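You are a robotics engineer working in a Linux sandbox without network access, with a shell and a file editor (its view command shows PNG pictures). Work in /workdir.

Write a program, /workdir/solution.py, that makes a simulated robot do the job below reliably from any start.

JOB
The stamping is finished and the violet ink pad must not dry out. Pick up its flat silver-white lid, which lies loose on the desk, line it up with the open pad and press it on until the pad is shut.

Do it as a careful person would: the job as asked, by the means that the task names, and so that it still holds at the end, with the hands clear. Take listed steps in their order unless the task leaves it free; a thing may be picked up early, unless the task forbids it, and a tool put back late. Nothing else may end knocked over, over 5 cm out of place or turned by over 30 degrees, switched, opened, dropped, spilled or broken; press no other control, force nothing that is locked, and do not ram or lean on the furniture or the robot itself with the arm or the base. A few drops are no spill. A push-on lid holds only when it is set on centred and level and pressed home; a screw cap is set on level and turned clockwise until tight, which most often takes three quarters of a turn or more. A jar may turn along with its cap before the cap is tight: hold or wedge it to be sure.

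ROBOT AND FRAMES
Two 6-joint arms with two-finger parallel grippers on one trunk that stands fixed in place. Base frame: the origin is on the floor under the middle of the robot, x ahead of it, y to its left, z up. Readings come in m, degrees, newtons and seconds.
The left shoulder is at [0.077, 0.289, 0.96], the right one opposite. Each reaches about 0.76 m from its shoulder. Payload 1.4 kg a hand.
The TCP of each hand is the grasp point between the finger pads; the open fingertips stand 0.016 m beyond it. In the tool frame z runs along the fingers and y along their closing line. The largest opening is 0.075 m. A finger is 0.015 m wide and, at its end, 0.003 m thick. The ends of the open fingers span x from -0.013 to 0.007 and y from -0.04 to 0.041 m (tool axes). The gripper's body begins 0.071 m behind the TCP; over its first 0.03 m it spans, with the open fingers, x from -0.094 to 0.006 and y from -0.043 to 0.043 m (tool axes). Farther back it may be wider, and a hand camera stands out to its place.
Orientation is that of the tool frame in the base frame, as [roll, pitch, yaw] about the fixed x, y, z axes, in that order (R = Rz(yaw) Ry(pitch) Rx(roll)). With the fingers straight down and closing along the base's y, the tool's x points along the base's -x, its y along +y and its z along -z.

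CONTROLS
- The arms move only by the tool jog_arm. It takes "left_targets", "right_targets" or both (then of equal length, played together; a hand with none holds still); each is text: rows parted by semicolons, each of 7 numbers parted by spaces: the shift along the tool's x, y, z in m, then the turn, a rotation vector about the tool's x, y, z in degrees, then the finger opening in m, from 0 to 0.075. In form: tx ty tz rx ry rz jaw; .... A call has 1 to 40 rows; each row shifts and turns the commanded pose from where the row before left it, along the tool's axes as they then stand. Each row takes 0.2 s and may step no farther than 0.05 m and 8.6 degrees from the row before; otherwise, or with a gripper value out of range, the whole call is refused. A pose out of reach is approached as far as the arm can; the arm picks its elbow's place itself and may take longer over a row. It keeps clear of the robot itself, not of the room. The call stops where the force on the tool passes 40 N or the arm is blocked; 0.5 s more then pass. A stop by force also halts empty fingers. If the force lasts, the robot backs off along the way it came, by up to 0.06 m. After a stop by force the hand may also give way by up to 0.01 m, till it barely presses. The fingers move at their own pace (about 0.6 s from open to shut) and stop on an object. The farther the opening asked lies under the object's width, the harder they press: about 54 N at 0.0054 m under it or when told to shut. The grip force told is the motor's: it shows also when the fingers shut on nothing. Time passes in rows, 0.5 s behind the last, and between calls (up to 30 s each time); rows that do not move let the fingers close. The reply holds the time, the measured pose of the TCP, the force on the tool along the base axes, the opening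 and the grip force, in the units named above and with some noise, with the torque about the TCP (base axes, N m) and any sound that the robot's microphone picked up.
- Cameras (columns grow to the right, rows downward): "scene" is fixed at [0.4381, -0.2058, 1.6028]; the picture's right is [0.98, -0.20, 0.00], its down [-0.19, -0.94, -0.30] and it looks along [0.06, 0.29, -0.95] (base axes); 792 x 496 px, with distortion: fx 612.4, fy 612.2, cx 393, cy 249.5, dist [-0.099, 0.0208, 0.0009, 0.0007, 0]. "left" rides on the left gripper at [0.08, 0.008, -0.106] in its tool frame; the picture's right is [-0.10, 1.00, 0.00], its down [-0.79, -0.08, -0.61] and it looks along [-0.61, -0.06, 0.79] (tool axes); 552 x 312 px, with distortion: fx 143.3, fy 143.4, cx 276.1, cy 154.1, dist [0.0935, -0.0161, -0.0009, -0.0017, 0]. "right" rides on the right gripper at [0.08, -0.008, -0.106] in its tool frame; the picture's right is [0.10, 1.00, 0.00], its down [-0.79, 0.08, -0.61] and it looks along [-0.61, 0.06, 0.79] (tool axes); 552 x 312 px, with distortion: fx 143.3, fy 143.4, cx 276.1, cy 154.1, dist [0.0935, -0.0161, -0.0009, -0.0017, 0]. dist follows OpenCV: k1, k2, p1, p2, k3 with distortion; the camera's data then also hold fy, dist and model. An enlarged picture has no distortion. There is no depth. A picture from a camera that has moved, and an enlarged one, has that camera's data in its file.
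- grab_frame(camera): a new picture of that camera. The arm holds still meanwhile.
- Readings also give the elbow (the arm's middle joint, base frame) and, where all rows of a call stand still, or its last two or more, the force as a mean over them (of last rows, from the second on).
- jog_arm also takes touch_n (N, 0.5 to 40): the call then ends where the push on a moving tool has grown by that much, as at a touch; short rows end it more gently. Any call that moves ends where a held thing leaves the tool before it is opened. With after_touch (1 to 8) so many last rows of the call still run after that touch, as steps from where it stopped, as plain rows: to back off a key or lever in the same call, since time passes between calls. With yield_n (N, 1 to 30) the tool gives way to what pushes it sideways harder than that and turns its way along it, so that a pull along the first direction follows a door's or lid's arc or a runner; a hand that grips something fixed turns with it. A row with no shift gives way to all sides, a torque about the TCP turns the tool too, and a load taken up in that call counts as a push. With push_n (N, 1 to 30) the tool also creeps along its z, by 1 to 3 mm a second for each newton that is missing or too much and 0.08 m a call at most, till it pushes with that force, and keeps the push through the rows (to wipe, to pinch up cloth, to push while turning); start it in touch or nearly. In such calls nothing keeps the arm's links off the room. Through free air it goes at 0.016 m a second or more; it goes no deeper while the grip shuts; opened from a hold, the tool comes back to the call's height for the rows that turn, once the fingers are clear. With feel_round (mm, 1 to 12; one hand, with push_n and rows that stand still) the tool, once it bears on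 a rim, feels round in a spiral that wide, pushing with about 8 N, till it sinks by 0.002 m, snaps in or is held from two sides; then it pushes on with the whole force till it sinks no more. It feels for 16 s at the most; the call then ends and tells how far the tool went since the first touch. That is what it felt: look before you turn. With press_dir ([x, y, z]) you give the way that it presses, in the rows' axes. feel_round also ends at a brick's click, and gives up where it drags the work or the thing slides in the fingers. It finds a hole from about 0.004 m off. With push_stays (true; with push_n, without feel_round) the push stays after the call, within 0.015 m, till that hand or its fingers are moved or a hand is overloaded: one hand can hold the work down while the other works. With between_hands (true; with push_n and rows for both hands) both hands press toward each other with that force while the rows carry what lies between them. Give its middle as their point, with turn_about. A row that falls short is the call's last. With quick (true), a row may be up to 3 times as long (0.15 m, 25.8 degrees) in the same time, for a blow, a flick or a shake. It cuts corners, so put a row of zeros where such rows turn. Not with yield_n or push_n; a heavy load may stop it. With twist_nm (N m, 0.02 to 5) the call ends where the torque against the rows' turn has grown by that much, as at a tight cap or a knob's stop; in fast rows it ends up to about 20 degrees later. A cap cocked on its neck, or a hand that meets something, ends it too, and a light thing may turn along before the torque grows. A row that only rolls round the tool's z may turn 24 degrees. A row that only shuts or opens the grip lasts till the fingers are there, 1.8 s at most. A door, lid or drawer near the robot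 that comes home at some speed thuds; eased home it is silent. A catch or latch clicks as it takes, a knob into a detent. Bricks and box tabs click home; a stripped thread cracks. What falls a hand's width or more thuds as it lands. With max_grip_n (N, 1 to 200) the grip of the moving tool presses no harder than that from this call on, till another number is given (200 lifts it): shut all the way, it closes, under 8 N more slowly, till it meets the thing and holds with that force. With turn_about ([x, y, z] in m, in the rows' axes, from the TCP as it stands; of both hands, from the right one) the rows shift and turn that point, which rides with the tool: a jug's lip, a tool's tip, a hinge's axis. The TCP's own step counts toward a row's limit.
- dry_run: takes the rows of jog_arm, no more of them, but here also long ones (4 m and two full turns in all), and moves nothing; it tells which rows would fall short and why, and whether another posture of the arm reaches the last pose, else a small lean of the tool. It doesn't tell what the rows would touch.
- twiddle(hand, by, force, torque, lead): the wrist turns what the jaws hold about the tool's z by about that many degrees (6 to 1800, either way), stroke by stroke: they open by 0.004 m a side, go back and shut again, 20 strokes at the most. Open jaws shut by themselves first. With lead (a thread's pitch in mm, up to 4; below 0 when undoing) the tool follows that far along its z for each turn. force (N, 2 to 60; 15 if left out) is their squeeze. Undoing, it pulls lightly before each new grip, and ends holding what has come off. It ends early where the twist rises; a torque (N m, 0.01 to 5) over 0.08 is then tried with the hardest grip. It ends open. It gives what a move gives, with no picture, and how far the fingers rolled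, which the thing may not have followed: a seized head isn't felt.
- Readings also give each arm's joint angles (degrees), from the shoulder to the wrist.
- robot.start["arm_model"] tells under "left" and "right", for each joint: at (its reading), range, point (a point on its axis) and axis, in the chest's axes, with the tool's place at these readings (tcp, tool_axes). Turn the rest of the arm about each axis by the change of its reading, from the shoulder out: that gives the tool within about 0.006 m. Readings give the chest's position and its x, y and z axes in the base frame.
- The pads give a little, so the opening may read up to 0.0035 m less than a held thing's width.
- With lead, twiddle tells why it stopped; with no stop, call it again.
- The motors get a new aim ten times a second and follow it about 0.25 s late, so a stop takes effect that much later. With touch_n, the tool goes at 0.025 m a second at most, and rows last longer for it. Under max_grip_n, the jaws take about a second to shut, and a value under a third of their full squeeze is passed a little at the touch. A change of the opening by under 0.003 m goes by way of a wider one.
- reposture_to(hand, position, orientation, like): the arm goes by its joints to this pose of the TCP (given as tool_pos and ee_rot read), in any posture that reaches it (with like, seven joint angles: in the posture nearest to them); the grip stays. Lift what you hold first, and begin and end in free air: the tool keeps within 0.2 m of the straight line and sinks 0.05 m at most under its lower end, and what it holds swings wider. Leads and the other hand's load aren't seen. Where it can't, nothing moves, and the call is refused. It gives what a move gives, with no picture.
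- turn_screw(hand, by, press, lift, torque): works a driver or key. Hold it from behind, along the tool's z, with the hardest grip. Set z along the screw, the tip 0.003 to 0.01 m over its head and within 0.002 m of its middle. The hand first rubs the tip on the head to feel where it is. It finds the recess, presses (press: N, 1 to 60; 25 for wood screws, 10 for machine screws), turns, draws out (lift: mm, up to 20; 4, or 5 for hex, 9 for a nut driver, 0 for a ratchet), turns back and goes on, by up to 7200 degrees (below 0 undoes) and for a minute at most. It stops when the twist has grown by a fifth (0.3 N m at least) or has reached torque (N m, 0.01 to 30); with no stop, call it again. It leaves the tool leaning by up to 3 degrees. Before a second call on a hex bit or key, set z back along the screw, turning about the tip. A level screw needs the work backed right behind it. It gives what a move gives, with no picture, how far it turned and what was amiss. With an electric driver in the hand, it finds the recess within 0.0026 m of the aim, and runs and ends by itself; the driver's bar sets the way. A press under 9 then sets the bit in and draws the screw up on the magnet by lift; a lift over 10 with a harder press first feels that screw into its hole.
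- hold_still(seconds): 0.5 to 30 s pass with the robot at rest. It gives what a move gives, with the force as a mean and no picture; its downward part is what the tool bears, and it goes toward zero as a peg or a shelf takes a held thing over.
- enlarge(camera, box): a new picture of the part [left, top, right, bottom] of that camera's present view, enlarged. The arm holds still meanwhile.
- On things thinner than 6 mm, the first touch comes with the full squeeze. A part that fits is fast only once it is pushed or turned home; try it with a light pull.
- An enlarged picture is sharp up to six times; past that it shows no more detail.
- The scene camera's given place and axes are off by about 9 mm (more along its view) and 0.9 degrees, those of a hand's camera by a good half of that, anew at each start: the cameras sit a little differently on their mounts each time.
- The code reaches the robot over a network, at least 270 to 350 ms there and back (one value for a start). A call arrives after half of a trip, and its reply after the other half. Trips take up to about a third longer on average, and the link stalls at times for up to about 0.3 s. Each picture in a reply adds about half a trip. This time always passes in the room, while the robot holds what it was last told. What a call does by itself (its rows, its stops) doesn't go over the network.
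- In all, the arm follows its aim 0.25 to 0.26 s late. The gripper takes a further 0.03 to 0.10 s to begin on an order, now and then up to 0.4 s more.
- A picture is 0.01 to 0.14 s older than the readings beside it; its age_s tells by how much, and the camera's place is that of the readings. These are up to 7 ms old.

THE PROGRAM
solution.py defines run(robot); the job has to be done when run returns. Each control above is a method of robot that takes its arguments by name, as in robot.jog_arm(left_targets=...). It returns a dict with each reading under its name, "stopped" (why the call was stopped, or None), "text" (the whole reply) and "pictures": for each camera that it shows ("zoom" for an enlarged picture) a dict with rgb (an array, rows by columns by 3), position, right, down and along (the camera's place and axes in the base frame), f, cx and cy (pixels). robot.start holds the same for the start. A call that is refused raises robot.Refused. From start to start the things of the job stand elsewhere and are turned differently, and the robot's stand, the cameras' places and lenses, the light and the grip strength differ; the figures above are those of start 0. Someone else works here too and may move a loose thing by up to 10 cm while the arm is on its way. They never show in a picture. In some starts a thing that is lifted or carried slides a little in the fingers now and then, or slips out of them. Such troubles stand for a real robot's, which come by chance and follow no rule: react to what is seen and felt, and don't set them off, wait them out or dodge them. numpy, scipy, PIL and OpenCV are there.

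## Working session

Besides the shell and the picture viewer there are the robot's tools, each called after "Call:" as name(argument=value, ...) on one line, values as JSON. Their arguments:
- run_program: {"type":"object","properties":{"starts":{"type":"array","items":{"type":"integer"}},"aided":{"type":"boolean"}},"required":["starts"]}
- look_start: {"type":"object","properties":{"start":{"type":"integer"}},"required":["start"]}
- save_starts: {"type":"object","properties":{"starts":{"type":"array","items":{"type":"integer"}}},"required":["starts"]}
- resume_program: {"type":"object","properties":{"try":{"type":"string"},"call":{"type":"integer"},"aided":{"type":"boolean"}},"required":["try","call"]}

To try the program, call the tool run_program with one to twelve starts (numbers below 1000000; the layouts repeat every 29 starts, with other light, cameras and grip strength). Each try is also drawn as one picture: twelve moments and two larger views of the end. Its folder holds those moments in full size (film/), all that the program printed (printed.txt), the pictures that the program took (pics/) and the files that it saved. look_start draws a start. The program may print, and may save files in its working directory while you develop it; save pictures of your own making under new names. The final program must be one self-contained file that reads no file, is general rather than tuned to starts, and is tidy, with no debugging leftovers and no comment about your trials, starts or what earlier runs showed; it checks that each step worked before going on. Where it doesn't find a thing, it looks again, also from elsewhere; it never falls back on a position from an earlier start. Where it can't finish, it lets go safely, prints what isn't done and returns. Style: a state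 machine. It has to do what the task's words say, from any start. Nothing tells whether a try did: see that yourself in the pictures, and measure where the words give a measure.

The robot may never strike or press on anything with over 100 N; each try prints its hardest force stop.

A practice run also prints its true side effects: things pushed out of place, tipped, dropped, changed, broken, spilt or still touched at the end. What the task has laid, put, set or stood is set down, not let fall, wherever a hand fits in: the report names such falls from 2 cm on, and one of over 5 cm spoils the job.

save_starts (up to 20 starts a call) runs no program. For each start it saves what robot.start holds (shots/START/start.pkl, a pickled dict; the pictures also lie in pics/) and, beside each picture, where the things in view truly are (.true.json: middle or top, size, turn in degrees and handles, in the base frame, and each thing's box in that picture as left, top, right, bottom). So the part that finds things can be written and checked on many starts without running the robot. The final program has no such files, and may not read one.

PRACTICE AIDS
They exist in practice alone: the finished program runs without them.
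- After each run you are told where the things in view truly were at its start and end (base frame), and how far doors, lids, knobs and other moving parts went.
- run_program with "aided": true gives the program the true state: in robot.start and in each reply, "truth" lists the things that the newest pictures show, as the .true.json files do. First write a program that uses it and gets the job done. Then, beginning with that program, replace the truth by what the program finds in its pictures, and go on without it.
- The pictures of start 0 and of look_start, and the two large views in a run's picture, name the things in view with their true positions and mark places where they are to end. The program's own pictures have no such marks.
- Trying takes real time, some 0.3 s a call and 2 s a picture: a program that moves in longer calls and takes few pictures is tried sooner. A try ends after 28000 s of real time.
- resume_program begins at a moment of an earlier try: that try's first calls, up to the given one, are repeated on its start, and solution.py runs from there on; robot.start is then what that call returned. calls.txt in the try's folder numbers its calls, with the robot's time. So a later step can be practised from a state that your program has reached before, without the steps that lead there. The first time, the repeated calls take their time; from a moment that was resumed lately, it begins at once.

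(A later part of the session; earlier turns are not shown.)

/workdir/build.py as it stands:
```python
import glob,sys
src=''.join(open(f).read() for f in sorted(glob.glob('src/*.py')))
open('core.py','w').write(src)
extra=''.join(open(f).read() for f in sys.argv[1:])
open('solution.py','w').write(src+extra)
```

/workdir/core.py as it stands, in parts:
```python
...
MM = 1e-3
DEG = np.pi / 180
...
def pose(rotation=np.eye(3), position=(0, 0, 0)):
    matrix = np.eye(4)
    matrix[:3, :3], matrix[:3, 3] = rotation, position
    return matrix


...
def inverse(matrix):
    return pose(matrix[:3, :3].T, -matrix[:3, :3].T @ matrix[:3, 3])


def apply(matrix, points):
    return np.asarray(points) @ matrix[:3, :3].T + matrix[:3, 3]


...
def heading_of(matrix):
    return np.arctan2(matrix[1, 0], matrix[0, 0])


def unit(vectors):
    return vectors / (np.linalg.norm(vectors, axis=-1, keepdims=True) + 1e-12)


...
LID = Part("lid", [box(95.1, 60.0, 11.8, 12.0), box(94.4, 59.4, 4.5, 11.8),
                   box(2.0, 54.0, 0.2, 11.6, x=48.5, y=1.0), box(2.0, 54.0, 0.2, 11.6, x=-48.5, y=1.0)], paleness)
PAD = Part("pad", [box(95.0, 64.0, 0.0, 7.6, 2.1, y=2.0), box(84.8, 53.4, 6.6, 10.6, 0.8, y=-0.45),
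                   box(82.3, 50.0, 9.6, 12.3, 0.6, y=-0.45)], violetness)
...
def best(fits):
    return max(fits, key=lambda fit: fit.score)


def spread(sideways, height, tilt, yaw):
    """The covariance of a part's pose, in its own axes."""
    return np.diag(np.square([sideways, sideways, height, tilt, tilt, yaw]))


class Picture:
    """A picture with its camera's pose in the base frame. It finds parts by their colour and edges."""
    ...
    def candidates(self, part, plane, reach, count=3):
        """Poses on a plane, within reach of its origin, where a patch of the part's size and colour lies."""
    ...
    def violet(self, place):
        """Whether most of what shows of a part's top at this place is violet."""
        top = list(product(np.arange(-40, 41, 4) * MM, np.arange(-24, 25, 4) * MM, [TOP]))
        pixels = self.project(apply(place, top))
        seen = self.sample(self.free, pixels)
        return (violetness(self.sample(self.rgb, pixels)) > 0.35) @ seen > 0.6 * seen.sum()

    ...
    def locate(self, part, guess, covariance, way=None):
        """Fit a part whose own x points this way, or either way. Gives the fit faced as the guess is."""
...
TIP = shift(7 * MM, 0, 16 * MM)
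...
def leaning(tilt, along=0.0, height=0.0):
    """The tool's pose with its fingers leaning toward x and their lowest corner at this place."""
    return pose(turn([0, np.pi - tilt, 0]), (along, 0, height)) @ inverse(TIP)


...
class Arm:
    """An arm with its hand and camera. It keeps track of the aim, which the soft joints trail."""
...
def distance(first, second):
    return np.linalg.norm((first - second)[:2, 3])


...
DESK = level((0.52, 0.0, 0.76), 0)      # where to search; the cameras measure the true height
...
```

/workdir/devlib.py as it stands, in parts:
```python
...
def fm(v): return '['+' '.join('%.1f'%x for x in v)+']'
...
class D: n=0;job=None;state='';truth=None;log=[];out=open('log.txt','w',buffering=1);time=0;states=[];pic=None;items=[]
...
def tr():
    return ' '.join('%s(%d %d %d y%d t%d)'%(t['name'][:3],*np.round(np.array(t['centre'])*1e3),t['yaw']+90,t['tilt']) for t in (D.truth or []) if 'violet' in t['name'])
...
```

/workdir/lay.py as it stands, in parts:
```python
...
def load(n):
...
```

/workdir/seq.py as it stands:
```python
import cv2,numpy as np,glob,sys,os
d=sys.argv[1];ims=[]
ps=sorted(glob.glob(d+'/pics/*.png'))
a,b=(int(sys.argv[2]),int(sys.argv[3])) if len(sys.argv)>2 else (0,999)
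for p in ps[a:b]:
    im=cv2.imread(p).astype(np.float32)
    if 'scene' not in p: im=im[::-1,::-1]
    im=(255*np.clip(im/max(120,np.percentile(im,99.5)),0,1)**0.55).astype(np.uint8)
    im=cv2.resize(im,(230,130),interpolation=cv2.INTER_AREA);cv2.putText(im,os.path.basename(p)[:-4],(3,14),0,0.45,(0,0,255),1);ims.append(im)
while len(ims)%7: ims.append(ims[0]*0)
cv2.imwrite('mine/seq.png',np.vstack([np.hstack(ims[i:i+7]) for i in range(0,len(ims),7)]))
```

Call:
run_program(starts=[136,137,138,139,140,141,142,143,144,145,146,147])

```text
start 136: the program ran to its end; ended at 99 s after 53 calls; force stops 0; side effects: none; picture: runs/035_start136/film.png
truly, at the start (base frame, m): violet ink pad middle [0.488, -0.058, 0.766], turned 83.0 degrees; teal smile stamp middle [0.553, -0.123, 0.782], turned -90.0 degrees; pink wink stamp middle [0.588, -0.115, 0.782], turned -50.0 degrees; half stamped sheet middle [0.573, -0.241, 0.76], its own corners [[0.413, -0.155, 0.76], [0.439, -0.364, 0.76], [0.734, -0.327, 0.76], [0.708, -0.119, 0.761]], 100% lying open; cream heart stamp middle [0.621, -0.109, 0.782], turned -100.0 degrees; lid of the violet ink pad middle [0.53, 0.08, 0.766], turned -90.0 degrees
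truly, at the end (base frame, m): violet ink pad middle [0.492, -0.061, 0.766], turned 83.0 degrees; lid of the violet ink pad middle [0.492, -0.058, 0.77], turned -98.0 degrees; teal smile stamp middle [0.553, -0.123, 0.782], turned -90.0 degrees; half stamped sheet middle [0.573, -0.241, 0.76], its own corners [[0.413, -0.155, 0.76], [0.439, -0.364, 0.76], [0.734, -0.327, 0.76], [0.708, -0.119, 0.761]], 100% lying open
The pad is shut.

start 137: the program ran to its end; ended at 114 s after 62 calls; force stops 0; side effects: none; picture: runs/035_start137/film.png
truly, at the start (base frame, m): violet ink pad middle [0.554, -0.016, 0.766], turned -76.0 degrees; lid of the violet ink pad middle [0.53, 0.08, 0.766], turned -90.0 degrees; teal smile stamp middle [0.553, -0.123, 0.782], turned -90.0 degrees; cover of the teal stamp middle [0.553, -0.123, 0.763], turned -90.0 degrees; pink wink stamp middle [0.588, -0.115, 0.782], turned -50.0 degrees; cover of the pink stamp middle [0.588, -0.115, 0.763], turned -50.0 degrees; half stamped sheet middle [0.573, -0.241, 0.76], its own corners [[0.413, -0.155, 0.76], [0.439, -0.364, 0.76], [0.734, -0.327, 0.76], [0.708, -0.119, 0.761]], 100% lying open; cream heart stamp middle [0.621, -0.109, 0.782], turned -100.0 degrees; cover of the cream stamp middle [0.621, -0.109, 0.763], turned -100.0 degrees
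truly, at the end (base frame, m): violet ink pad middle [0.558, -0.018, 0.766], turned -76.0 degrees; teal smile stamp middle [0.553, -0.123, 0.782], turned -90.0 degrees; half stamped sheet middle [0.573, -0.241, 0.76], its own corners [[0.413, -0.155, 0.76], [0.439, -0.364, 0.76], [0.734, -0.327, 0.76], [0.708, -0.119, 0.761]], 100% lying open
The pad is shut.

start 138: the program ran to its end; ended at 119 s after 62 calls; force stops 0; side effects: none; picture: runs/035_start138/film.png
truly, at the start (base frame, m): violet ink pad middle [0.572, -0.029, 0.766], turned 100.0 degrees; teal smile stamp middle [0.603, -0.123, 0.782], turned -90.0 degrees; cover of the teal stamp middle [0.603, -0.123, 0.763], turned -90.0 degrees; lid of the violet ink pad middle [0.58, 0.08, 0.766], turned -90.0 degrees; pink wink stamp middle [0.638, -0.115, 0.782], turned -50.0 degrees; cover of the pink stamp middle [0.638, -0.115, 0.763], turned -50.0 degrees; half stamped sheet middle [0.623, -0.241, 0.76], its own corners [[0.463, -0.155, 0.76], [0.489, -0.364, 0.76], [0.784, -0.327, 0.76], [0.758, -0.119, 0.761]], 100% lying open; cream heart stamp middle [0.671, -0.109, 0.782], turned -100.0 degrees; cover of the cream stamp middle [0.671, -0.109, 0.763], turned -100.0 degrees
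truly, at the end (base frame, m): violet ink pad middle [0.576, -0.029, 0.766], turned 100.0 degrees
The pad is shut.

start 139: the program ran to its end; ended at 119 s after 61 calls; force stops 0; side effects: none; picture: runs/035_start139/film.png
truly, at the start (base frame, m): violet ink pad middle [0.431, -0.07, 0.766], turned -173.0 degrees; teal smile stamp middle [0.553, -0.173, 0.782], turned -90.0 degrees; cover of the teal stamp middle [0.553, -0.173, 0.763], turned -90.0 degrees; pink wink stamp middle [0.588, -0.165, 0.782], turned -50.0 degrees; lid of the violet ink pad middle [0.53, 0.03, 0.766], turned -90.0 degrees; half stamped sheet middle [0.573, -0.291, 0.76], its own corners [[0.413, -0.205, 0.76], [0.439, -0.414, 0.76], [0.734, -0.377, 0.76], [0.708, -0.169, 0.761]], 100% lying open; cream heart stamp middle [0.621, -0.159, 0.782], turned -100.0 degrees
truly, at the end (base frame, m): violet ink pad middle [0.433, -0.073, 0.766], turned -173.0 degrees; lid of the violet ink pad middle [0.43, -0.073, 0.77], turned -172.0 degrees; teal smile stamp middle [0.553, -0.173, 0.782], turned -90.0 degrees; cover of the teal stamp middle [0.553, -0.173, 0.763], turned -90.0 degrees; half stamped sheet middle [0.573, -0.291, 0.76], its own corners [[0.413, -0.205, 0.76], [0.439, -0.414, 0.76], [0.734, -0.377, 0.76], [0.708, -0.169, 0.761]], 100% lying open
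The pad is shut.

start 140: the program ran to its end; ended at 120 s after 60 calls; force stops 0; side effects: none; picture: runs/035_start140/film.png
truly, at the start (base frame, m): violet ink pad middle [0.506, -0.087, 0.766], turned -156.0 degrees; lid of the violet ink pad middle [0.58, 0.03, 0.766], turned -90.0 degrees; teal smile stamp middle [0.603, -0.173, 0.782], turned -90.0 degrees; pink wink stamp middle [0.638, -0.165, 0.782], turned -50.0 degrees; cream heart stamp middle [0.671, -0.159, 0.782], turned -100.0 degrees; half stamped sheet middle [0.623, -0.291, 0.76], its own corners [[0.463, -0.205, 0.76], [0.489, -0.414, 0.76], [0.784, -0.377, 0.76], [0.758, -0.169, 0.761]], 100% lying open; cover of the cream stamp middle [0.671, -0.159, 0.763], turned -100.0 degrees
truly, at the end (base frame, m): violet ink pad middle [0.508, -0.088, 0.766], turned -155.0 degrees; lid of the violet ink pad middle [0.505, -0.089, 0.77], turned -155.0 degrees
The pad is shut.

start 141: the program ran to its end; ended at 99 s after 52 calls; force stops 0; side effects: none; picture: runs/035_start141/film.png
truly, at the start (base frame, m): violet ink pad middle [0.539, -0.027, 0.766], turned -117.0 degrees; lid of the violet ink pad middle [0.53, 0.08, 0.766], turned -90.0 degrees; teal smile stamp middle [0.553, -0.123, 0.782], turned -90.0 degrees; pink wink stamp middle [0.588, -0.115, 0.782], turned -50.0 degrees; half stamped sheet middle [0.573, -0.241, 0.76], its own corners [[0.413, -0.155, 0.76], [0.439, -0.364, 0.76], [0.734, -0.327, 0.76], [0.708, -0.119, 0.761]], 100% lying open; cream heart stamp middle [0.621, -0.109, 0.782], turned -100.0 degrees
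truly, at the end (base frame, m): violet ink pad middle [0.541, -0.027, 0.766], turned -118.0 degrees; teal smile stamp middle [0.553, -0.123, 0.782], turned -90.0 degrees; half stamped sheet middle [0.573, -0.241, 0.76], its own corners [[0.413, -0.155, 0.76], [0.439, -0.364, 0.76], [0.734, -0.327, 0.76], [0.708, -0.119, 0.761]], 100% lying open
The pad is shut.

start 142: the program ran to its end; ended at 108 s after 57 calls; force stops 0; side effects: none; picture: runs/035_start142/film.png
truly, at the start (base frame, m): violet ink pad middle [0.451, 0.022, 0.766], turned 99.0 degrees; lid of the violet ink pad middle [0.53, 0.13, 0.766], turned -90.0 degrees; teal smile stamp middle [0.553, -0.073, 0.782], turned -90.0 degrees; cover of the teal stamp middle [0.553, -0.073, 0.763], turned -90.0 degrees; pink wink stamp middle [0.588, -0.065, 0.782], turned -50.0 degrees; cream heart stamp middle [0.621, -0.059, 0.782], turned -100.0 degrees; half stamped sheet middle [0.573, -0.191, 0.76], its own corners [[0.413, -0.105, 0.76], [0.439, -0.314, 0.76], [0.734, -0.277, 0.76], [0.708, -0.069, 0.761]], 100% lying open
truly, at the end (base frame, m): violet ink pad middle [0.455, 0.02, 0.766], turned 98.0 degrees; lid of the violet ink pad middle [0.454, 0.022, 0.77], turned -82.0 degrees
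The pad is shut.

start 143: the program ran to its end; ended at 103 s after 53 calls; force stops 0; side effects: none; picture: runs/035_start143/film.png
truly, at the start (base frame, m): violet ink pad middle [0.428, -0.041, 0.766], turned 93.0 degrees; teal smile stamp middle [0.553, -0.123, 0.782], turned -90.0 degrees; cover of the teal stamp middle [0.553, -0.123, 0.763], turned -90.0 degrees; lid of the violet ink pad middle [0.53, 0.08, 0.766], turned -90.0 degrees; pink wink stamp middle [0.588, -0.115, 0.782], turned -50.0 degrees; cover of the pink stamp middle [0.588, -0.115, 0.763], turned -50.0 degrees; cream heart stamp middle [0.621, -0.109, 0.782], turned -100.0 degrees; half stamped sheet middle [0.573, -0.241, 0.76], its own corners [[0.413, -0.155, 0.76], [0.439, -0.364, 0.76], [0.734, -0.327, 0.76], [0.708, -0.119, 0.761]], 100% lying open; cover of the cream stamp middle [0.621, -0.109, 0.763], turned -100.0 degrees
truly, at the end (base frame, m): violet ink pad middle [0.431, -0.044, 0.766], turned 93.0 degrees; lid of the violet ink pad middle [0.431, -0.042, 0.77], turned -87.0 degrees; teal smile stamp middle [0.553, -0.123, 0.782], turned -90.0 degrees; half stamped sheet middle [0.573, -0.241, 0.76], its own corners [[0.413, -0.155, 0.76], [0.439, -0.364, 0.76], [0.734, -0.327, 0.76], [0.708, -0.119, 0.761]], 100% lying open
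The pad is shut.

start 144: the program ran to its end; ended at 119 s after 62 calls; force stops 0; side effects: none; picture: runs/035_start144/film.png
truly, at the start (base frame, m): violet ink pad middle [0.52, -0.022, 0.766], turned 84.0 degrees; teal smile stamp middle [0.503, -0.123, 0.782], turned -90.0 degrees; pink wink stamp middle [0.538, -0.115, 0.782], turned -50.0 degrees; cover of the pink stamp middle [0.538, -0.115, 0.763], turned -50.0 degrees; half stamped sheet middle [0.523, -0.241, 0.76], its own corners [[0.363, -0.155, 0.76], [0.389, -0.364, 0.76], [0.684, -0.327, 0.76], [0.658, -0.119, 0.761]], 100% lying open; cream heart stamp middle [0.571, -0.109, 0.782], turned -100.0 degrees; lid of the violet ink pad middle [0.48, 0.08, 0.766], turned -90.0 degrees
truly, at the end (base frame, m): violet ink pad middle [0.521, -0.023, 0.766], turned 83.0 degrees; half stamped sheet middle [0.523, -0.241, 0.76], its own corners [[0.363, -0.155, 0.76], [0.389, -0.364, 0.76], [0.684, -0.327, 0.76], [0.658, -0.119, 0.761]], 100% lying open; teal smile stamp middle [0.503, -0.123, 0.782], turned -90.0 degrees; cover of the teal stamp middle [0.503, -0.123, 0.763], turned -90.0 degrees; pink wink stamp middle [0.538, -0.115, 0.782], turned -50.0 degrees; cover of the pink stamp middle [0.538, -0.115, 0.763], turned -50.0 degrees
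The pad is shut.

start 145: the program ran to its end; ended at 247 s after 130 calls; force stops 0; side effects: violet pad was pushed out of place; picture: runs/035_start145/film.png
truly, at the start (base frame, m): violet ink pad middle [0.657, -0.058, 0.766], turned 33.0 degrees; lid of the violet ink pad middle [0.53, 0.03, 0.766], turned -90.0 degrees; teal smile stamp middle [0.553, -0.173, 0.782], turned -90.0 degrees; cover of the teal stamp middle [0.553, -0.173, 0.763], turned -90.0 degrees; pink wink stamp middle [0.588, -0.165, 0.782], turned -50.0 degrees; cover of the pink stamp middle [0.588, -0.165, 0.763], turned -50.0 degrees; cream heart stamp middle [0.621, -0.159, 0.782], turned -100.0 degrees; cover of the cream stamp middle [0.621, -0.159, 0.763], turned -100.0 degrees; half stamped sheet middle [0.573, -0.291, 0.76], its own corners [[0.413, -0.205, 0.76], [0.439, -0.414, 0.76], [0.734, -0.377, 0.76], [0.708, -0.169, 0.761]], 100% lying open
truly, at the end (base frame, m): violet ink pad middle [0.672, 0.0, 0.766], turned 52.0 degrees; teal smile stamp middle [0.553, -0.173, 0.782], turned -90.0 degrees; cover of the teal stamp middle [0.553, -0.173, 0.763], turned -90.0 degrees; half stamped sheet middle [0.573, -0.291, 0.76], its own corners [[0.413, -0.205, 0.76], [0.439, -0.414, 0.76], [0.734, -0.377, 0.76], [0.708, -0.169, 0.761]], 100% lying open
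The pad is shut.

start 146: the program ran to its end; ended at 98 s after 52 calls; force stops 0; side effects: none; picture: runs/035_start146/film.png
truly, at the start (base frame, m): violet ink pad middle [0.412, -0.052, 0.766], turned -120.0 degrees; teal smile stamp middle [0.503, -0.123, 0.782], turned -90.0 degrees; pink wink stamp middle [0.538, -0.115, 0.782], turned -50.0 degrees; cream heart stamp middle [0.571, -0.109, 0.782], turned -100.0 degrees; half stamped sheet middle [0.523, -0.241, 0.76], its own corners [[0.363, -0.155, 0.76], [0.389, -0.364, 0.76], [0.684, -0.327, 0.76], [0.658, -0.119, 0.761]], 100% lying open; lid of the violet ink pad middle [0.48, 0.08, 0.766], turned -90.0 degrees
truly, at the end (base frame, m): violet ink pad middle [0.414, -0.053, 0.766], turned -120.0 degrees; lid of the violet ink pad middle [0.413, -0.055, 0.77], turned -120.0 degrees; half stamped sheet middle [0.523, -0.241, 0.76], its own corners [[0.363, -0.155, 0.76], [0.389, -0.364, 0.76], [0.684, -0.327, 0.76], [0.658, -0.119, 0.761]], 100% lying open; teal smile stamp middle [0.503, -0.123, 0.782], turned -90.0 degrees; cover of the teal stamp middle [0.503, -0.123, 0.763], turned -90.0 degrees; pink wink stamp middle [0.538, -0.115, 0.782], turned -50.0 degrees; cover of the pink stamp middle [0.538, -0.115, 0.763], turned -50.0 degrees
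The pad is shut.

start 147: the program ran to its end; ended at 106 s after 55 calls; force stops 0; side effects: none; picture: runs/035_start147/film.png
truly, at the start (base frame, m): violet ink pad middle [0.493, -0.014, 0.766], turned 87.0 degrees; teal smile stamp middle [0.503, -0.123, 0.782], turned -90.0 degrees; lid of the violet ink pad middle [0.48, 0.08, 0.766], turned -90.0 degrees; cover of the teal stamp middle [0.503, -0.123, 0.763], turned -90.0 degrees; pink wink stamp middle [0.538, -0.115, 0.782], turned -50.0 degrees; cover of the pink stamp middle [0.538, -0.115, 0.763], turned -50.0 degrees; half stamped sheet middle [0.523, -0.241, 0.76], its own corners [[0.363, -0.155, 0.76], [0.389, -0.364, 0.76], [0.684, -0.327, 0.76], [0.658, -0.119, 0.761]], 100% lying open; cream heart stamp middle [0.571, -0.109, 0.782], turned -100.0 degrees; cover of the cream stamp middle [0.571, -0.109, 0.763], turned -100.0 degrees
truly, at the end (base frame, m): violet ink pad middle [0.498, -0.017, 0.766], turned 87.0 degrees; half stamped sheet middle [0.523, -0.241, 0.76], its own corners [[0.363, -0.155, 0.76], [0.389, -0.364, 0.76], [0.684, -0.327, 0.76], [0.658, -0.119, 0.761]], 100% lying open; teal smile stamp middle [0.503, -0.123, 0.782], turned -90.0 degrees; cover of the teal stamp middle [0.503, -0.123, 0.763], turned -90.0 degrees; pink wink stamp middle [0.538, -0.115, 0.782], turned -50.0 degrees; cover of the pink stamp middle [0.538, -0.115, 0.763], turned -50.0 degrees
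The pad is shut.
```

```bash
cd /workdir && python3 seq.py runs/035_start145 && for d in runs/035_start*; do echo ${d##*_} $(awk '{printf "%s", substr($4,1,1)}' $d/calls.txt); done; cat runs/035_start145/printed.txt | cut -c1-300 | head -5
```

```text
start136 jjgegegjjegeejjgeejejejejejejejegejjejejejejjjjjjejjj
start137 jjgegegjjjegeejjjjegeejjgeejejejejejejejegejjejejejejjjjjjejjj
start138 jjgegegjjegeejjgeejjgeejejejejejejejegejjejejejejejejjjjjjejjj
start139 jjgegegjjegeejjgeejejejejejejejejegejjejejejejejejejjjjjjejjj
start140 jjgegegjjegeejjgeejejejejejejejegejjejejejejejejejejjjjjejjj
start141 jjgegegjjegeejjgeejejejejejejejegejjejejejejjjjjejjj
start142 jjgegegjjegeejjgeejejejejejejejegejjejejejejejejjjjjjejjj
start143 jjgegegjjegeejjgeejejejejejejejegejjejejejejjjjjjejjj
start144 jjgegegjjegeejjgeejejejejejejejejegejjejejejejejejejejjjjjejjj
start145 jjgegegjjegeejjgeejejejejejjjjjjjgegegjjgeejjgeejejejejejejejejegejjjjjjjgegegjjgeejjgeejejejejejejejegeeejegejjejejejejejjjjjejjj
start146 jjgegegjjegeejjgeejejejejejejejegejjejejejejjjjjejjj
start147 jjgegegjjegeejjgeejejejejejejejejegejjejejejejjjjjjejjj
The pad is shut.
```

View /workdir/mine/seq.png

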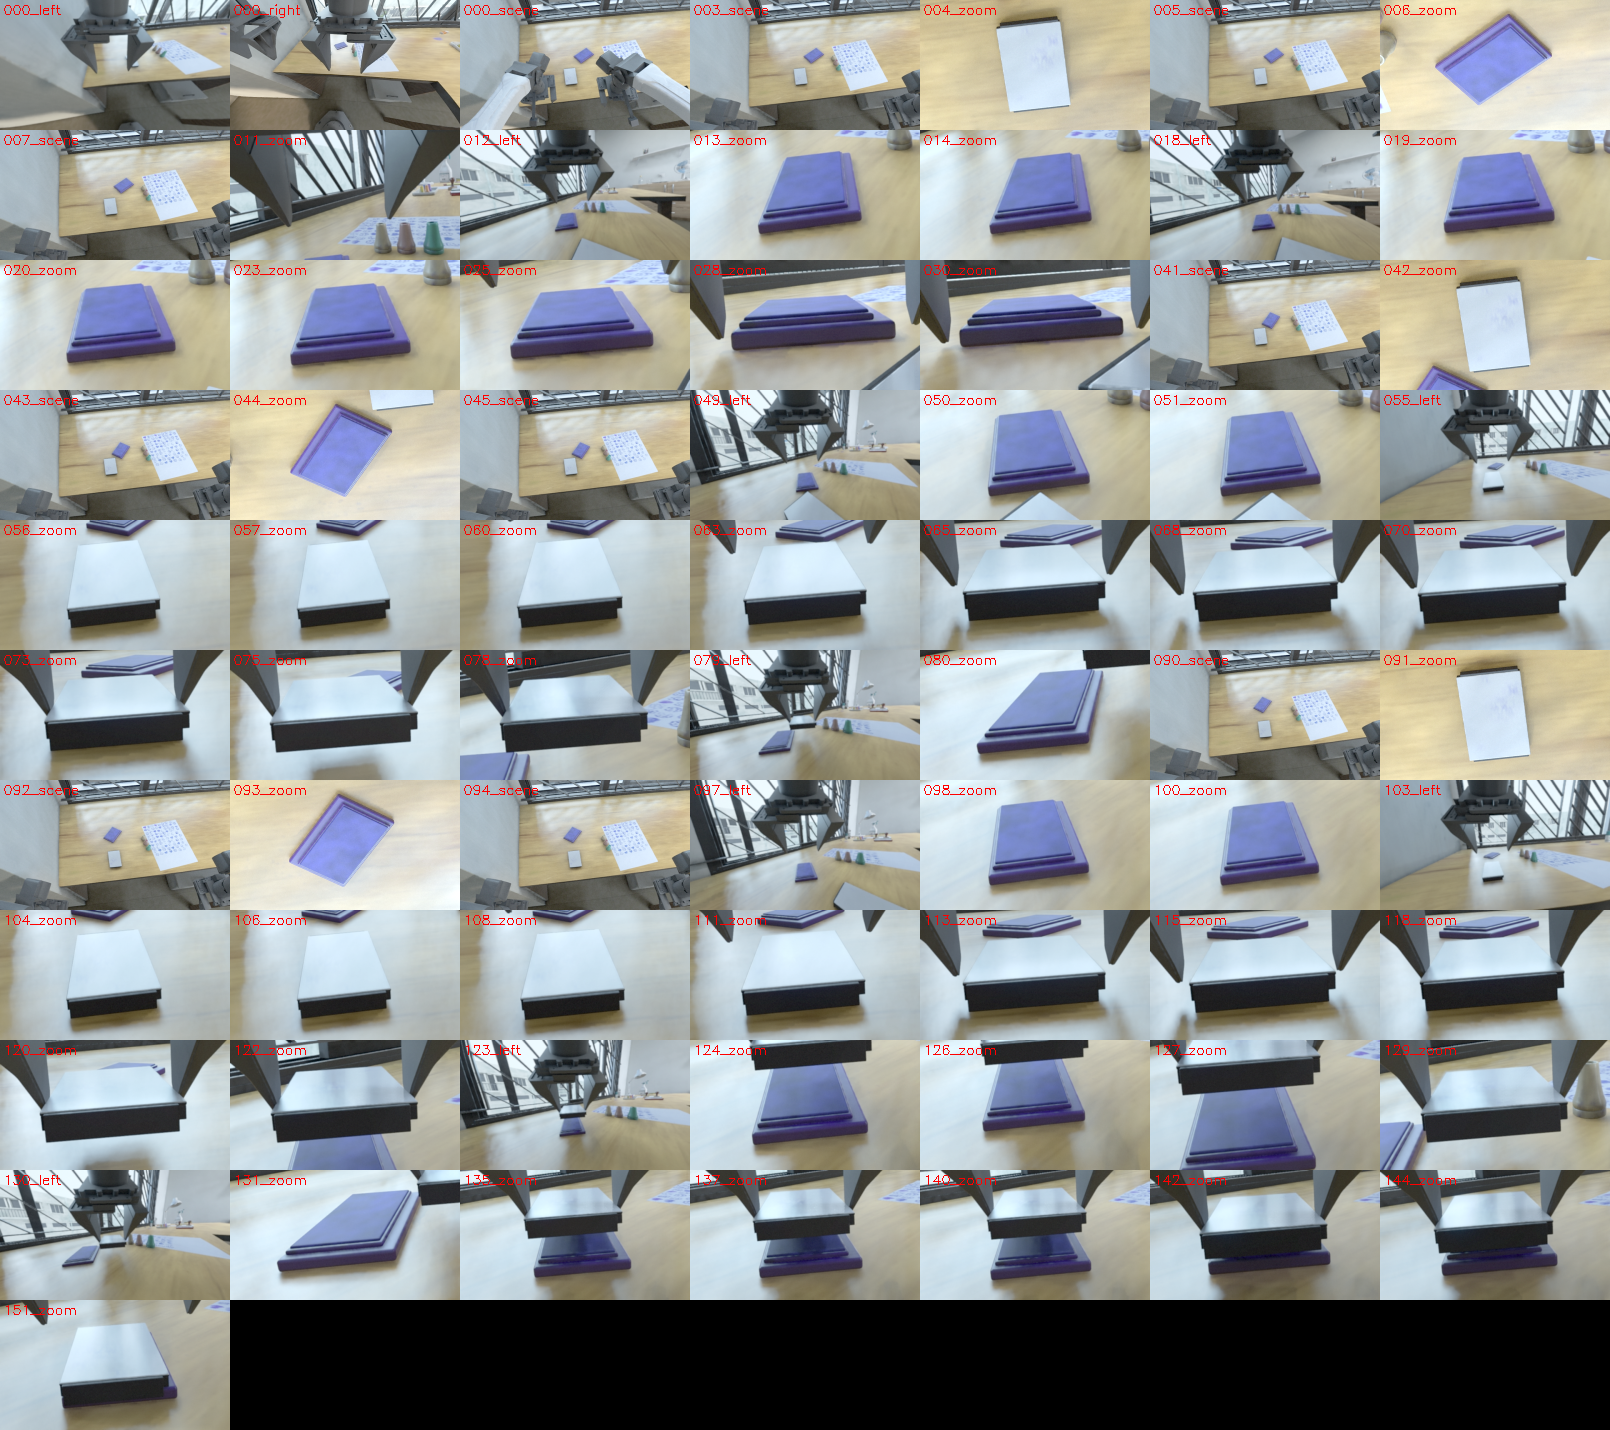

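```bash
cd /workdir && cat > padtrack.py <<'EOF'
import cv2,numpy as np,glob,sys,json,os
from core import *
np.set_printoptions(precision=1,suppress=True,linewidth=200)
d=sys.argv[1]
base=json.load(open(d+'/pics/000_scene.json'))
first=None
for p in sorted(glob.glob(d+'/pics/*_scene.png'))[1:]:
    j=dict(base);j['rgb']=cv2.imread(p)[:,:,::-1];pic=Picture(j)
    out=[]
    for part in (PAD,LID):
        fits=[]
        for g in pic.candidates(part,DESK,0.28):
            dep=np.r_[unit(apply(inverse(g),pic.pose[:3,3]))*12*MM,0,0,0]
            f=pic.locate(part,g,spread(6*MM,2*MM,2*DEG,4*DEG)+np.outer(dep,dep))
            if pic.violet(f.pose)==(part is PAD): fits.append(f)
        f=best(fits);eye=pic.pose[:3,3];r=f.pose[:3,3]-eye;c=eye+r*(0.76-eye[2])/r[2]
        out.append('%s %s yaw %.0f s%.2f'%(part.name,c[:2]*1e3,heading_of(f.pose)/DEG,f.support))
    print(os.path.basename(p),*out)
EOF
python3 padtrack.py runs/035_start145; echo; python3 padtrack.py runs/033_start116; ls runs/035_start145/film; sed -n 44,56p runs/035_start145/calls.txt | tr '\n' ';'
python3 - <<'EOF'
import cv2,numpy as np,glob
ps=sorted(glob.glob('/workdir/runs/035_start145/film/*.png'))
ims=[]
for p in ps:
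    im=cv2.imread(p);h,w=im.shape[:2]
    im=im[int(h*0.15):int(h*0.85),int(w*0.25):int(w*0.75)];im=cv2.resize(im,(330,290));cv2.putText(im,p.split('/')[-1],(3,18),0,0.6,(0,0,255),2);ims.append(im)
cv2.imwrite('/workdir/mine/m1.png',np.vstack([np.hstack(ims[i:i+4]) for i in (0,4,8)]))
EOF
```

```text
003_scene.png pad [638.6 -76.8] yaw -58 s0.81 lid [511.3  12.8] yaw -1 s0.82
005_scene.png pad [638.5 -76.6] yaw -58 s0.81 lid [511.3  12.8] yaw -1 s0.82
007_scene.png pad [638.2 -76.1] yaw -58 s0.81 lid [511.3  12.8] yaw -1 s0.83
041_scene.png pad [609.2 -56. ] yaw -38 s0.80 lid [511.3  12.8] yaw -1 s0.82
043_scene.png pad [609.  -55.9] yaw -38 s0.79 lid [511.3  12.8] yaw -1 s0.83
045_scene.png pad [609. -56.] yaw -38 s0.80 lid [511.3  12.7] yaw -1 s0.82
090_scene.png pad [653.1 -17.5] yaw -39 s0.81 lid [492.8  -6.3] yaw -1 s0.81
092_scene.png pad [652.9 -17.4] yaw -39 s0.81 lid [492.8  -6.2] yaw -1 s0.81
094_scene.png pad [652.9 -17.3] yaw -39 s0.80 lid [492.8  -6.2] yaw -1 s0.81

003_scene.png pad [659.1 -59.4] yaw -58 s0.77 lid [532.7  28.7] yaw -1 s0.82
005_scene.png pad [659.1 -59.5] yaw -58 s0.77 lid [532.7  28.8] yaw -1 s0.82
007_scene.png pad [659.1 -59.4] yaw -58 s0.77 lid [532.7  28.7] yaw -1 s0.82
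044_scene.png pad [630.3 -39.3] yaw -39 s0.76 lid [532.7  28.7] yaw -1 s0.81
047_scene.png pad [630.3 -39.2] yaw -39 s0.77 lid [532.7  28.7] yaw -1 s0.83
050_scene.png pad [630.3 -39.2] yaw -39 s0.77 lid [532.7  28.7] yaw -1 s0.82
00_0s.png
01_15s.png
02_34s.png
03_60s.png
04_71s.png
05_88s.png
06_110s.png
07_131s.png
08_148s.png
09_184s.png
10_217s.png
11_247s.png
44 82.0 s jog_arm;45 83.2 s jog_arm;46 83.6 s grab_frame;47 86.6 s enlarge;48 87.7 s enlarge;49 91.3 s jog_arm;50 91.7 s enlarge;51 95.2 s jog_arm;52 95.5 s enlarge;53 99.2 s jog_arm;54 99.5 s enlarge;55 103.1 s jog_arm;56 103.5 s enlarge;
```

View /workdir/mine/m1.png

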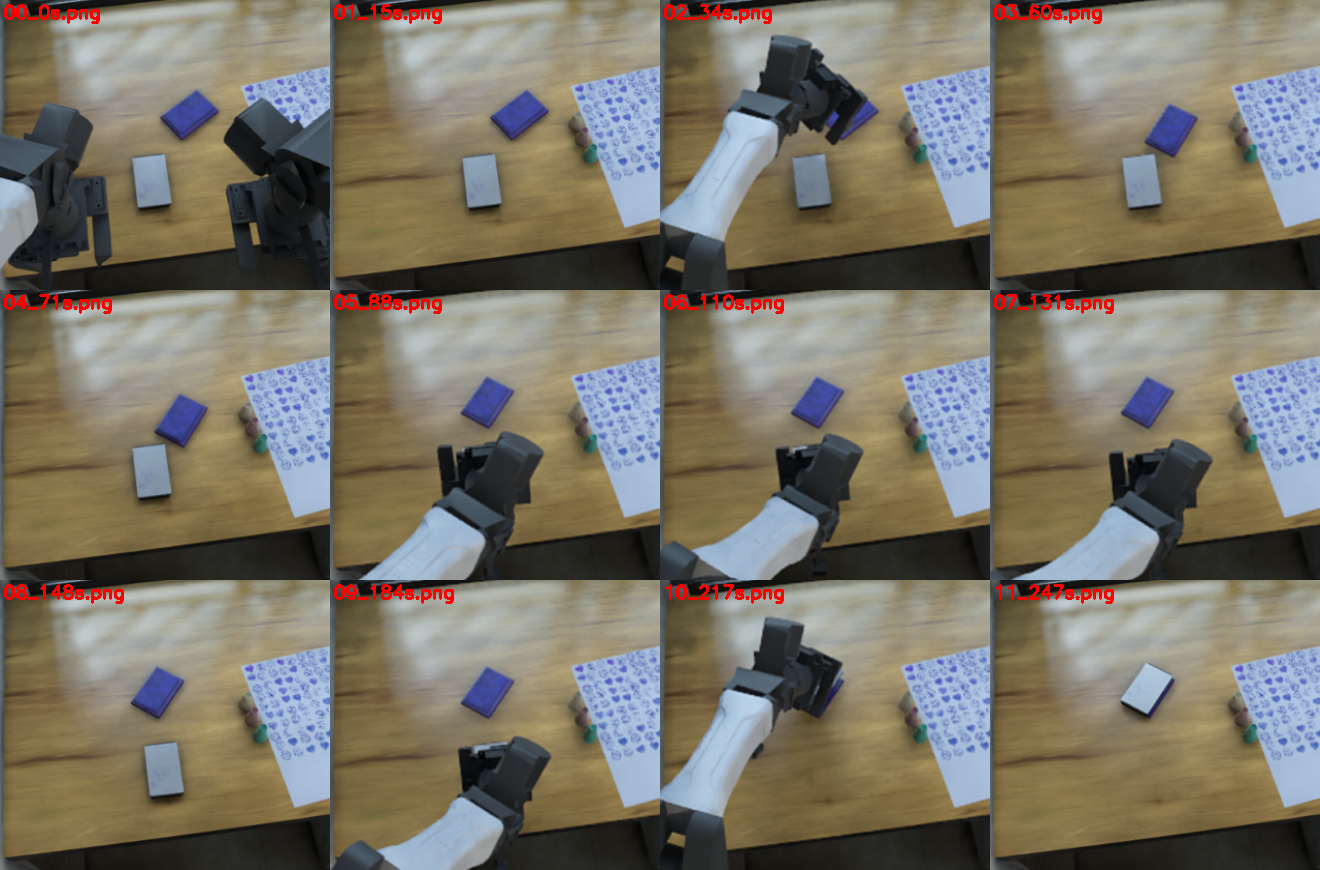

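```bash
cd /workdir && sed -n 26,47p runs/035_start145/calls.txt | tr '\n' ';'; cat > solution.py <<'EOF'
def run(robot):
    r = robot.grab_frame(camera="scene")
    print(r["time"], r["left_tool_pos"], r["left_ee_rot"], r["left_force"])
    print([(t["name"], t["centre"], t["yaw"]) for t in r.get("truth", []) if "violet" in t["name"]])
EOF
```

```text
26 45.1 s enlarge;27 47.1 s jog_arm;28 50.5 s jog_arm;29 52.0 s jog_arm;30 54.0 s jog_arm;31 55.5 s jog_arm;32 59.9 s jog_arm;33 61.0 s jog_arm;34 61.3 s grab_frame;35 64.8 s enlarge;36 65.8 s grab_frame;37 69.4 s enlarge;38 70.5 s grab_frame;39 75.3 s jog_arm;40 76.5 s jog_arm;41 76.9 s grab_frame;42 78.6 s enlarge;43 79.4 s enlarge;44 82.0 s jog_arm;45 83.2 s jog_arm;46 83.6 s grab_frame;47 86.6 s enlarge;
```

Call:
resume_program(try="035_start145", call=43, aided=true)

```text
start 145: the program crashed; ended at 80 s after 1 calls; force stops 0; side effects: none; picture: runs/036_start145/film.png
truly, at the start (base frame, m): violet ink pad middle [0.657, -0.058, 0.766], turned 33.0 degrees; lid of the violet ink pad middle [0.53, 0.03, 0.766], turned -90.0 degrees; teal smile stamp middle [0.553, -0.173, 0.782], turned -90.0 degrees; cover of the teal stamp middle [0.553, -0.173, 0.763], turned -90.0 degrees; pink wink stamp middle [0.588, -0.165, 0.782], turned -50.0 degrees; cover of the pink stamp middle [0.588, -0.165, 0.763], turned -50.0 degrees; cream heart stamp middle [0.621, -0.159, 0.782], turned -100.0 degrees; cover of the cream stamp middle [0.621, -0.159, 0.763], turned -100.0 degrees; half stamped sheet middle [0.573, -0.291, 0.76], its own corners [[0.413, -0.205, 0.76], [0.439, -0.414, 0.76], [0.734, -0.377, 0.76], [0.708, -0.169, 0.761]], 100% lying open
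truly, at the end (base frame, m): violet ink pad middle [0.626, -0.038, 0.766], turned 53.0 degrees; lid of the violet ink pad middle [0.53, 0.03, 0.766], turned -90.0 degrees; cream heart stamp middle [0.621, -0.159, 0.782], turned -100.0 degrees; pink wink stamp middle [0.588, -0.165, 0.782], turned -50.0 degrees; cover of the cream stamp middle [0.621, -0.159, 0.763], turned -100.0 degrees; cover of the pink stamp middle [0.588, -0.165, 0.763], turned -50.0 degrees; teal smile stamp middle [0.553, -0.173, 0.782], turned -90.0 degrees; cover of the teal stamp middle [0.553, -0.173, 0.763], turned -90.0 degrees; half stamped sheet middle [0.573, -0.291, 0.76], its own corners [[0.413, -0.205, 0.76], [0.439, -0.414, 0.76], [0.734, -0.377, 0.76], [0.708, -0.169, 0.761]], 100% lying open
Traceback (most recent call last):
  File "solution.py", line 3, in run
    print(r["time"], r["left_tool_pos"], r["left_ee_rot"], r["left_force"])
          ~^^^^^^^^
KeyError: 'time'
```

Call:
resume_program(try="035_start145", call=44, aided=true)

```text
start 145: the program crashed; ended at 83 s after 1 calls; force stops 0; side effects: violet pad was pushed out of place; picture: runs/037_start145/film.png
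truly, at the start (base frame, m): violet ink pad middle [0.657, -0.058, 0.766], turned 33.0 degrees; lid of the violet ink pad middle [0.53, 0.03, 0.766], turned -90.0 degrees; teal smile stamp middle [0.553, -0.173, 0.782], turned -90.0 degrees; cover of the teal stamp middle [0.553, -0.173, 0.763], turned -90.0 degrees; pink wink stamp middle [0.588, -0.165, 0.782], turned -50.0 degrees; cover of the pink stamp middle [0.588, -0.165, 0.763], turned -50.0 degrees; cream heart stamp middle [0.621, -0.159, 0.782], turned -100.0 degrees; cover of the cream stamp middle [0.621, -0.159, 0.763], turned -100.0 degrees; half stamped sheet middle [0.573, -0.291, 0.76], its own corners [[0.413, -0.205, 0.76], [0.439, -0.414, 0.76], [0.734, -0.377, 0.76], [0.708, -0.169, 0.761]], 100% lying open
truly, at the end (base frame, m): violet ink pad middle [0.671, 0.001, 0.766], turned 51.0 degrees; lid of the violet ink pad middle [0.53, 0.03, 0.766], turned -90.0 degrees; teal smile stamp middle [0.553, -0.173, 0.782], turned -90.0 degrees; pink wink stamp middle [0.588, -0.165, 0.782], turned -50.0 degrees; cover of the teal stamp middle [0.553, -0.173, 0.763], turned -90.0 degrees; cover of the pink stamp middle [0.588, -0.165, 0.763], turned -50.0 degrees; cream heart stamp middle [0.621, -0.159, 0.782], turned -100.0 degrees; cover of the cream stamp middle [0.621, -0.159, 0.763], turned -100.0 degrees; half stamped sheet middle [0.573, -0.291, 0.76], its own corners [[0.413, -0.205, 0.76], [0.439, -0.414, 0.76], [0.734, -0.377, 0.76], [0.708, -0.169, 0.761]], 100% lying open
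Traceback (most recent call last):
  File "solution.py", line 3, in run
    print(r["time"], r["left_tool_pos"], r["left_ee_rot"], r["left_force"])
          ~^^^^^^^^
KeyError: 'time'
```

Call:
resume_program(try="035_start145", call=46, aided=true)

```text
start 145: the program crashed; ended at 84 s after 1 calls; force stops 0; side effects: violet pad was pushed out of place; picture: runs/038_start145/film.png
truly, at the start (base frame, m): violet ink pad middle [0.657, -0.058, 0.766], turned 33.0 degrees; lid of the violet ink pad middle [0.53, 0.03, 0.766], turned -90.0 degrees; teal smile stamp middle [0.553, -0.173, 0.782], turned -90.0 degrees; cover of the teal stamp middle [0.553, -0.173, 0.763], turned -90.0 degrees; pink wink stamp middle [0.588, -0.165, 0.782], turned -50.0 degrees; cover of the pink stamp middle [0.588, -0.165, 0.763], turned -50.0 degrees; cream heart stamp middle [0.621, -0.159, 0.782], turned -100.0 degrees; cover of the cream stamp middle [0.621, -0.159, 0.763], turned -100.0 degrees; half stamped sheet middle [0.573, -0.291, 0.76], its own corners [[0.413, -0.205, 0.76], [0.439, -0.414, 0.76], [0.734, -0.377, 0.76], [0.708, -0.169, 0.761]], 100% lying open
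truly, at the end (base frame, m): violet ink pad middle [0.671, 0.001, 0.766], turned 51.0 degrees; lid of the violet ink pad middle [0.53, 0.03, 0.766], turned -90.0 degrees; teal smile stamp middle [0.553, -0.173, 0.782], turned -90.0 degrees; cover of the teal stamp middle [0.553, -0.173, 0.763], turned -90.0 degrees; pink wink stamp middle [0.588, -0.165, 0.782], turned -50.0 degrees; cover of the pink stamp middle [0.588, -0.165, 0.763], turned -50.0 degrees; cream heart stamp middle [0.621, -0.159, 0.782], turned -100.0 degrees; cover of the cream stamp middle [0.621, -0.159, 0.763], turned -100.0 degrees; half stamped sheet middle [0.573, -0.291, 0.76], its own corners [[0.413, -0.205, 0.76], [0.439, -0.414, 0.76], [0.734, -0.377, 0.76], [0.708, -0.169, 0.761]], 100% lying open
Traceback (most recent call last):
  File "solution.py", line 3, in run
    print(r["time"], r["left_tool_pos"], r["left_ee_rot"], r["left_force"])
          ~^^^^^^^^
KeyError: 'time'
```

```bash
cd /workdir && python3 build.py && md5sum solution.py
```

```text
d8274d29bce5a4536189b1425d5df6c9  solution.py
```

```bash
cd /workdir && cat > probe.py <<'EOF'

_swing=Arm.swing
class Done(BaseException): pass
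def swing(self,target):
    j=D.job
    if not (j.fetched and D.state=='approach' and abs(heading_of(target@leaning(0)[:4,:4].T if False else j.lid))<1 and distance(target,j.lid)<distance(target,j.pad) and j.visits['approach']>=3 and D.flag):
        if j.fetched and D.state=='approach': D.flag=True
        return _swing(self,target)
    f=self.follow
    def slow(aims,**o):
        for a in aims:
            f([a],**o);self.robot.grab_frame(camera='scene')
            print('tip',fm((self.tool@TIP)[:3,3]*1e3),'cam',fm((self.tool@self.mount)[:3,3]*1e3),tr())
    self.follow=slow
    print('before: tip',fm((self.tool@TIP)[:3,3]*1e3),tr())
    _swing(self,target)
    raise Done
Arm.swing=swing
D.flag=False
Arm.force=np.zeros(3)
_run=run
def run(robot):
    try: _run(robot)
    except Done: pass
EOF
python3 build.py devlib.py probe.py && python3 -c "import solution"
```

```text
(no output)
```

Call:
run_program(starts=[145], aided=true)

```text
start 145: the program ran to its end; ended at 92 s after 57 calls; force stops 0; side effects: none; picture: runs/039_start145/film.png
truly, at the start (base frame, m): violet ink pad middle [0.657, -0.058, 0.766], turned 33.0 degrees; lid of the violet ink pad middle [0.53, 0.03, 0.766], turned -90.0 degrees; teal smile stamp middle [0.553, -0.173, 0.782], turned -90.0 degrees; cover of the teal stamp middle [0.553, -0.173, 0.763], turned -90.0 degrees; pink wink stamp middle [0.588, -0.165, 0.782], turned -50.0 degrees; cover of the pink stamp middle [0.588, -0.165, 0.763], turned -50.0 degrees; cream heart stamp middle [0.621, -0.159, 0.782], turned -100.0 degrees; cover of the cream stamp middle [0.621, -0.159, 0.763], turned -100.0 degrees; half stamped sheet middle [0.573, -0.291, 0.76], its own corners [[0.413, -0.205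, 0.76], [0.439, -0.414, 0.76], [0.734, -0.377, 0.76], [0.708, -0.169, 0.761]], 100% lying open
truly, at the end (base frame, m): violet ink pad middle [0.626, -0.038, 0.766], turned 53.0 degrees; lid of the violet ink pad middle [0.53, 0.03, 0.766], turned -90.0 degrees; teal smile stamp middle [0.553, -0.173, 0.782], turned -90.0 degrees; pink wink stamp middle [0.588, -0.165, 0.782], turned -50.0 degrees; cover of the teal stamp middle [0.553, -0.173, 0.763], turned -90.0 degrees; cover of the pink stamp middle [0.588, -0.165, 0.763], turned -50.0 degrees; cream heart stamp middle [0.621, -0.159, 0.782], turned -100.0 degrees; cover of the cream stamp middle [0.621, -0.159, 0.763], turned -100.0 degrees; half stamped sheet middle [0.573, -0.291, 0.76], its own corners [[0.413, -0.205, 0.76], [0.439, -0.414, 0.76], [0.734, -0.377, 0.76], [0.708, -0.169, 0.761]], 100% lying open
before: tip [587.6 -0.7 839.4] vio(626 -38 766 y143 t0) lid(530 30 766 y0 t0)
tip [568.8 1.5 825.1] cam [452.3 80.0 873.2] vio(626 -38 766 y143 t0) lid(530 30 766 y0 t0)
tip [554.2 3.1 838.1] cam [431.2 70.7 886.4] vio(626 -38 766 y143 t0) lid(530 30 766 y0 t0)
tip [539.1 5.1 846.3] cam [410.3 60.0 895.8] vio(626 -38 766 y143 t0) lid(530 30 766 y0 t0)
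tip [522.6 10.9 850.3] cam [389.4 53.2 900.4] vio(626 -38 766 y143 t0) lid(530 30 766 y0 t0)
tip [506.6 15.5 858.6] cam [369.5 45.9 906.4] vio(626 -38 766 y143 t0) lid(530 30 766 y0 t0)
tip [492.2 20.6 866.4] cam [352.2 38.6 912.2] vio(626 -38 766 y143 t0) lid(530 30 766 y0 t0)
tip [478.0 27.7 872.6] cam [336.0 33.4 915.5] vio(626 -38 766 y143 t0) lid(530 30 766 y0 t0)
SP (fetch left t45 a-41 h-38 s0.01) approach plan (fetch left t49 a-41 h-38 s-0.01) approach fetch SP (shut left t42 a-30 h-38 s0.07) approach t=91
```

```bash
cd /workdir && python3 build.py && md5sum solution.py
```

```text
d8274d29bce5a4536189b1425d5df6c9  solution.py
```

```bash
cd /workdir && cat > solution.py <<'EOF'
def run(robot):
    print({k: v for k, v in robot.start.items() if k.startswith(("left", "heard", "stopped", "time"))})
EOF
```

```text
(no output)
```

Call:
resume_program(try="035_start145", call=44)

```text
start 145: the program ran to its end; ended at 82 s after 0 calls; force stops 0; side effects: violet pad was pushed out of place; picture: runs/040_start145/film.png
truly, at the start (base frame, m): violet ink pad middle [0.657, -0.058, 0.766], turned 33.0 degrees; lid of the violet ink pad middle [0.53, 0.03, 0.766], turned -90.0 degrees; teal smile stamp middle [0.553, -0.173, 0.782], turned -90.0 degrees; cover of the teal stamp middle [0.553, -0.173, 0.763], turned -90.0 degrees; pink wink stamp middle [0.588, -0.165, 0.782], turned -50.0 degrees; cover of the pink stamp middle [0.588, -0.165, 0.763], turned -50.0 degrees; cream heart stamp middle [0.621, -0.159, 0.782], turned -100.0 degrees; cover of the cream stamp middle [0.621, -0.159, 0.763], turned -100.0 degrees; half stamped sheet middle [0.573, -0.291, 0.76], its own corners [[0.413, -0.205, 0.76], [0.439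, -0.414, 0.76], [0.734, -0.377, 0.76], [0.708, -0.169, 0.761]], 100% lying open
truly, at the end (base frame, m): violet ink pad middle [0.671, 0.001, 0.766], turned 51.0 degrees; lid of the violet ink pad middle [0.53, 0.03, 0.766], turned -90.0 degrees; teal smile stamp middle [0.553, -0.173, 0.782], turned -90.0 degrees; pink wink stamp middle [0.588, -0.165, 0.782], turned -50.0 degrees; cover of the teal stamp middle [0.553, -0.173, 0.763], turned -90.0 degrees; cover of the pink stamp middle [0.588, -0.165, 0.763], turned -50.0 degrees; cream heart stamp middle [0.621, -0.159, 0.782], turned -100.0 degrees; cover of the cream stamp middle [0.621, -0.159, 0.763], turned -100.0 degrees; half stamped sheet middle [0.573, -0.291, 0.76], its own corners [[0.413, -0.205, 0.76], [0.439, -0.414, 0.76], [0.734, -0.377, 0.76], [0.708, -0.169, 0.761]], 100% lying open
{'stopped': None, 'time': 82.0, 'left_tool_pos': [0.4722, 0.0281, 0.8873], 'left_ee_rot': [-179.9, 41.5, 179.5], 'left_force': [6.1, -4.4, -1.3], 'left_moment': [-0.04, 0.01, -0.07], 'left_finger_gap': 0.0749, 'left_grip_force': 0.1, 'left_joint angles': [38.9, 30.0, 0.0, 94.0, 21.3, 114.2, 30.7], 'left_elbow': [0.178, 0.205, 1.1889], "left joints allow a turn about the tool's z of": [150.0, -80.0]}
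```

```bash
cd /workdir && python3 build.py && md5sum solution.py; grep -h -B1 -A1 "moved\|someone" runs/017_start4/printed.txt runs/018_start12/printed.txt | cut -c1-200 | head -5; ls runs/037_start145/film
```

```text
d8274d29bce5a4536189b1425d5df6c9  solution.py
00_79s.png
01_79s.png
02_79s.png
03_82s.png
04_82s.png
05_82s.png
06_82s.png
07_82s.png
08_82s.png
09_83s.png
10_83s.png
11_83s.png
```

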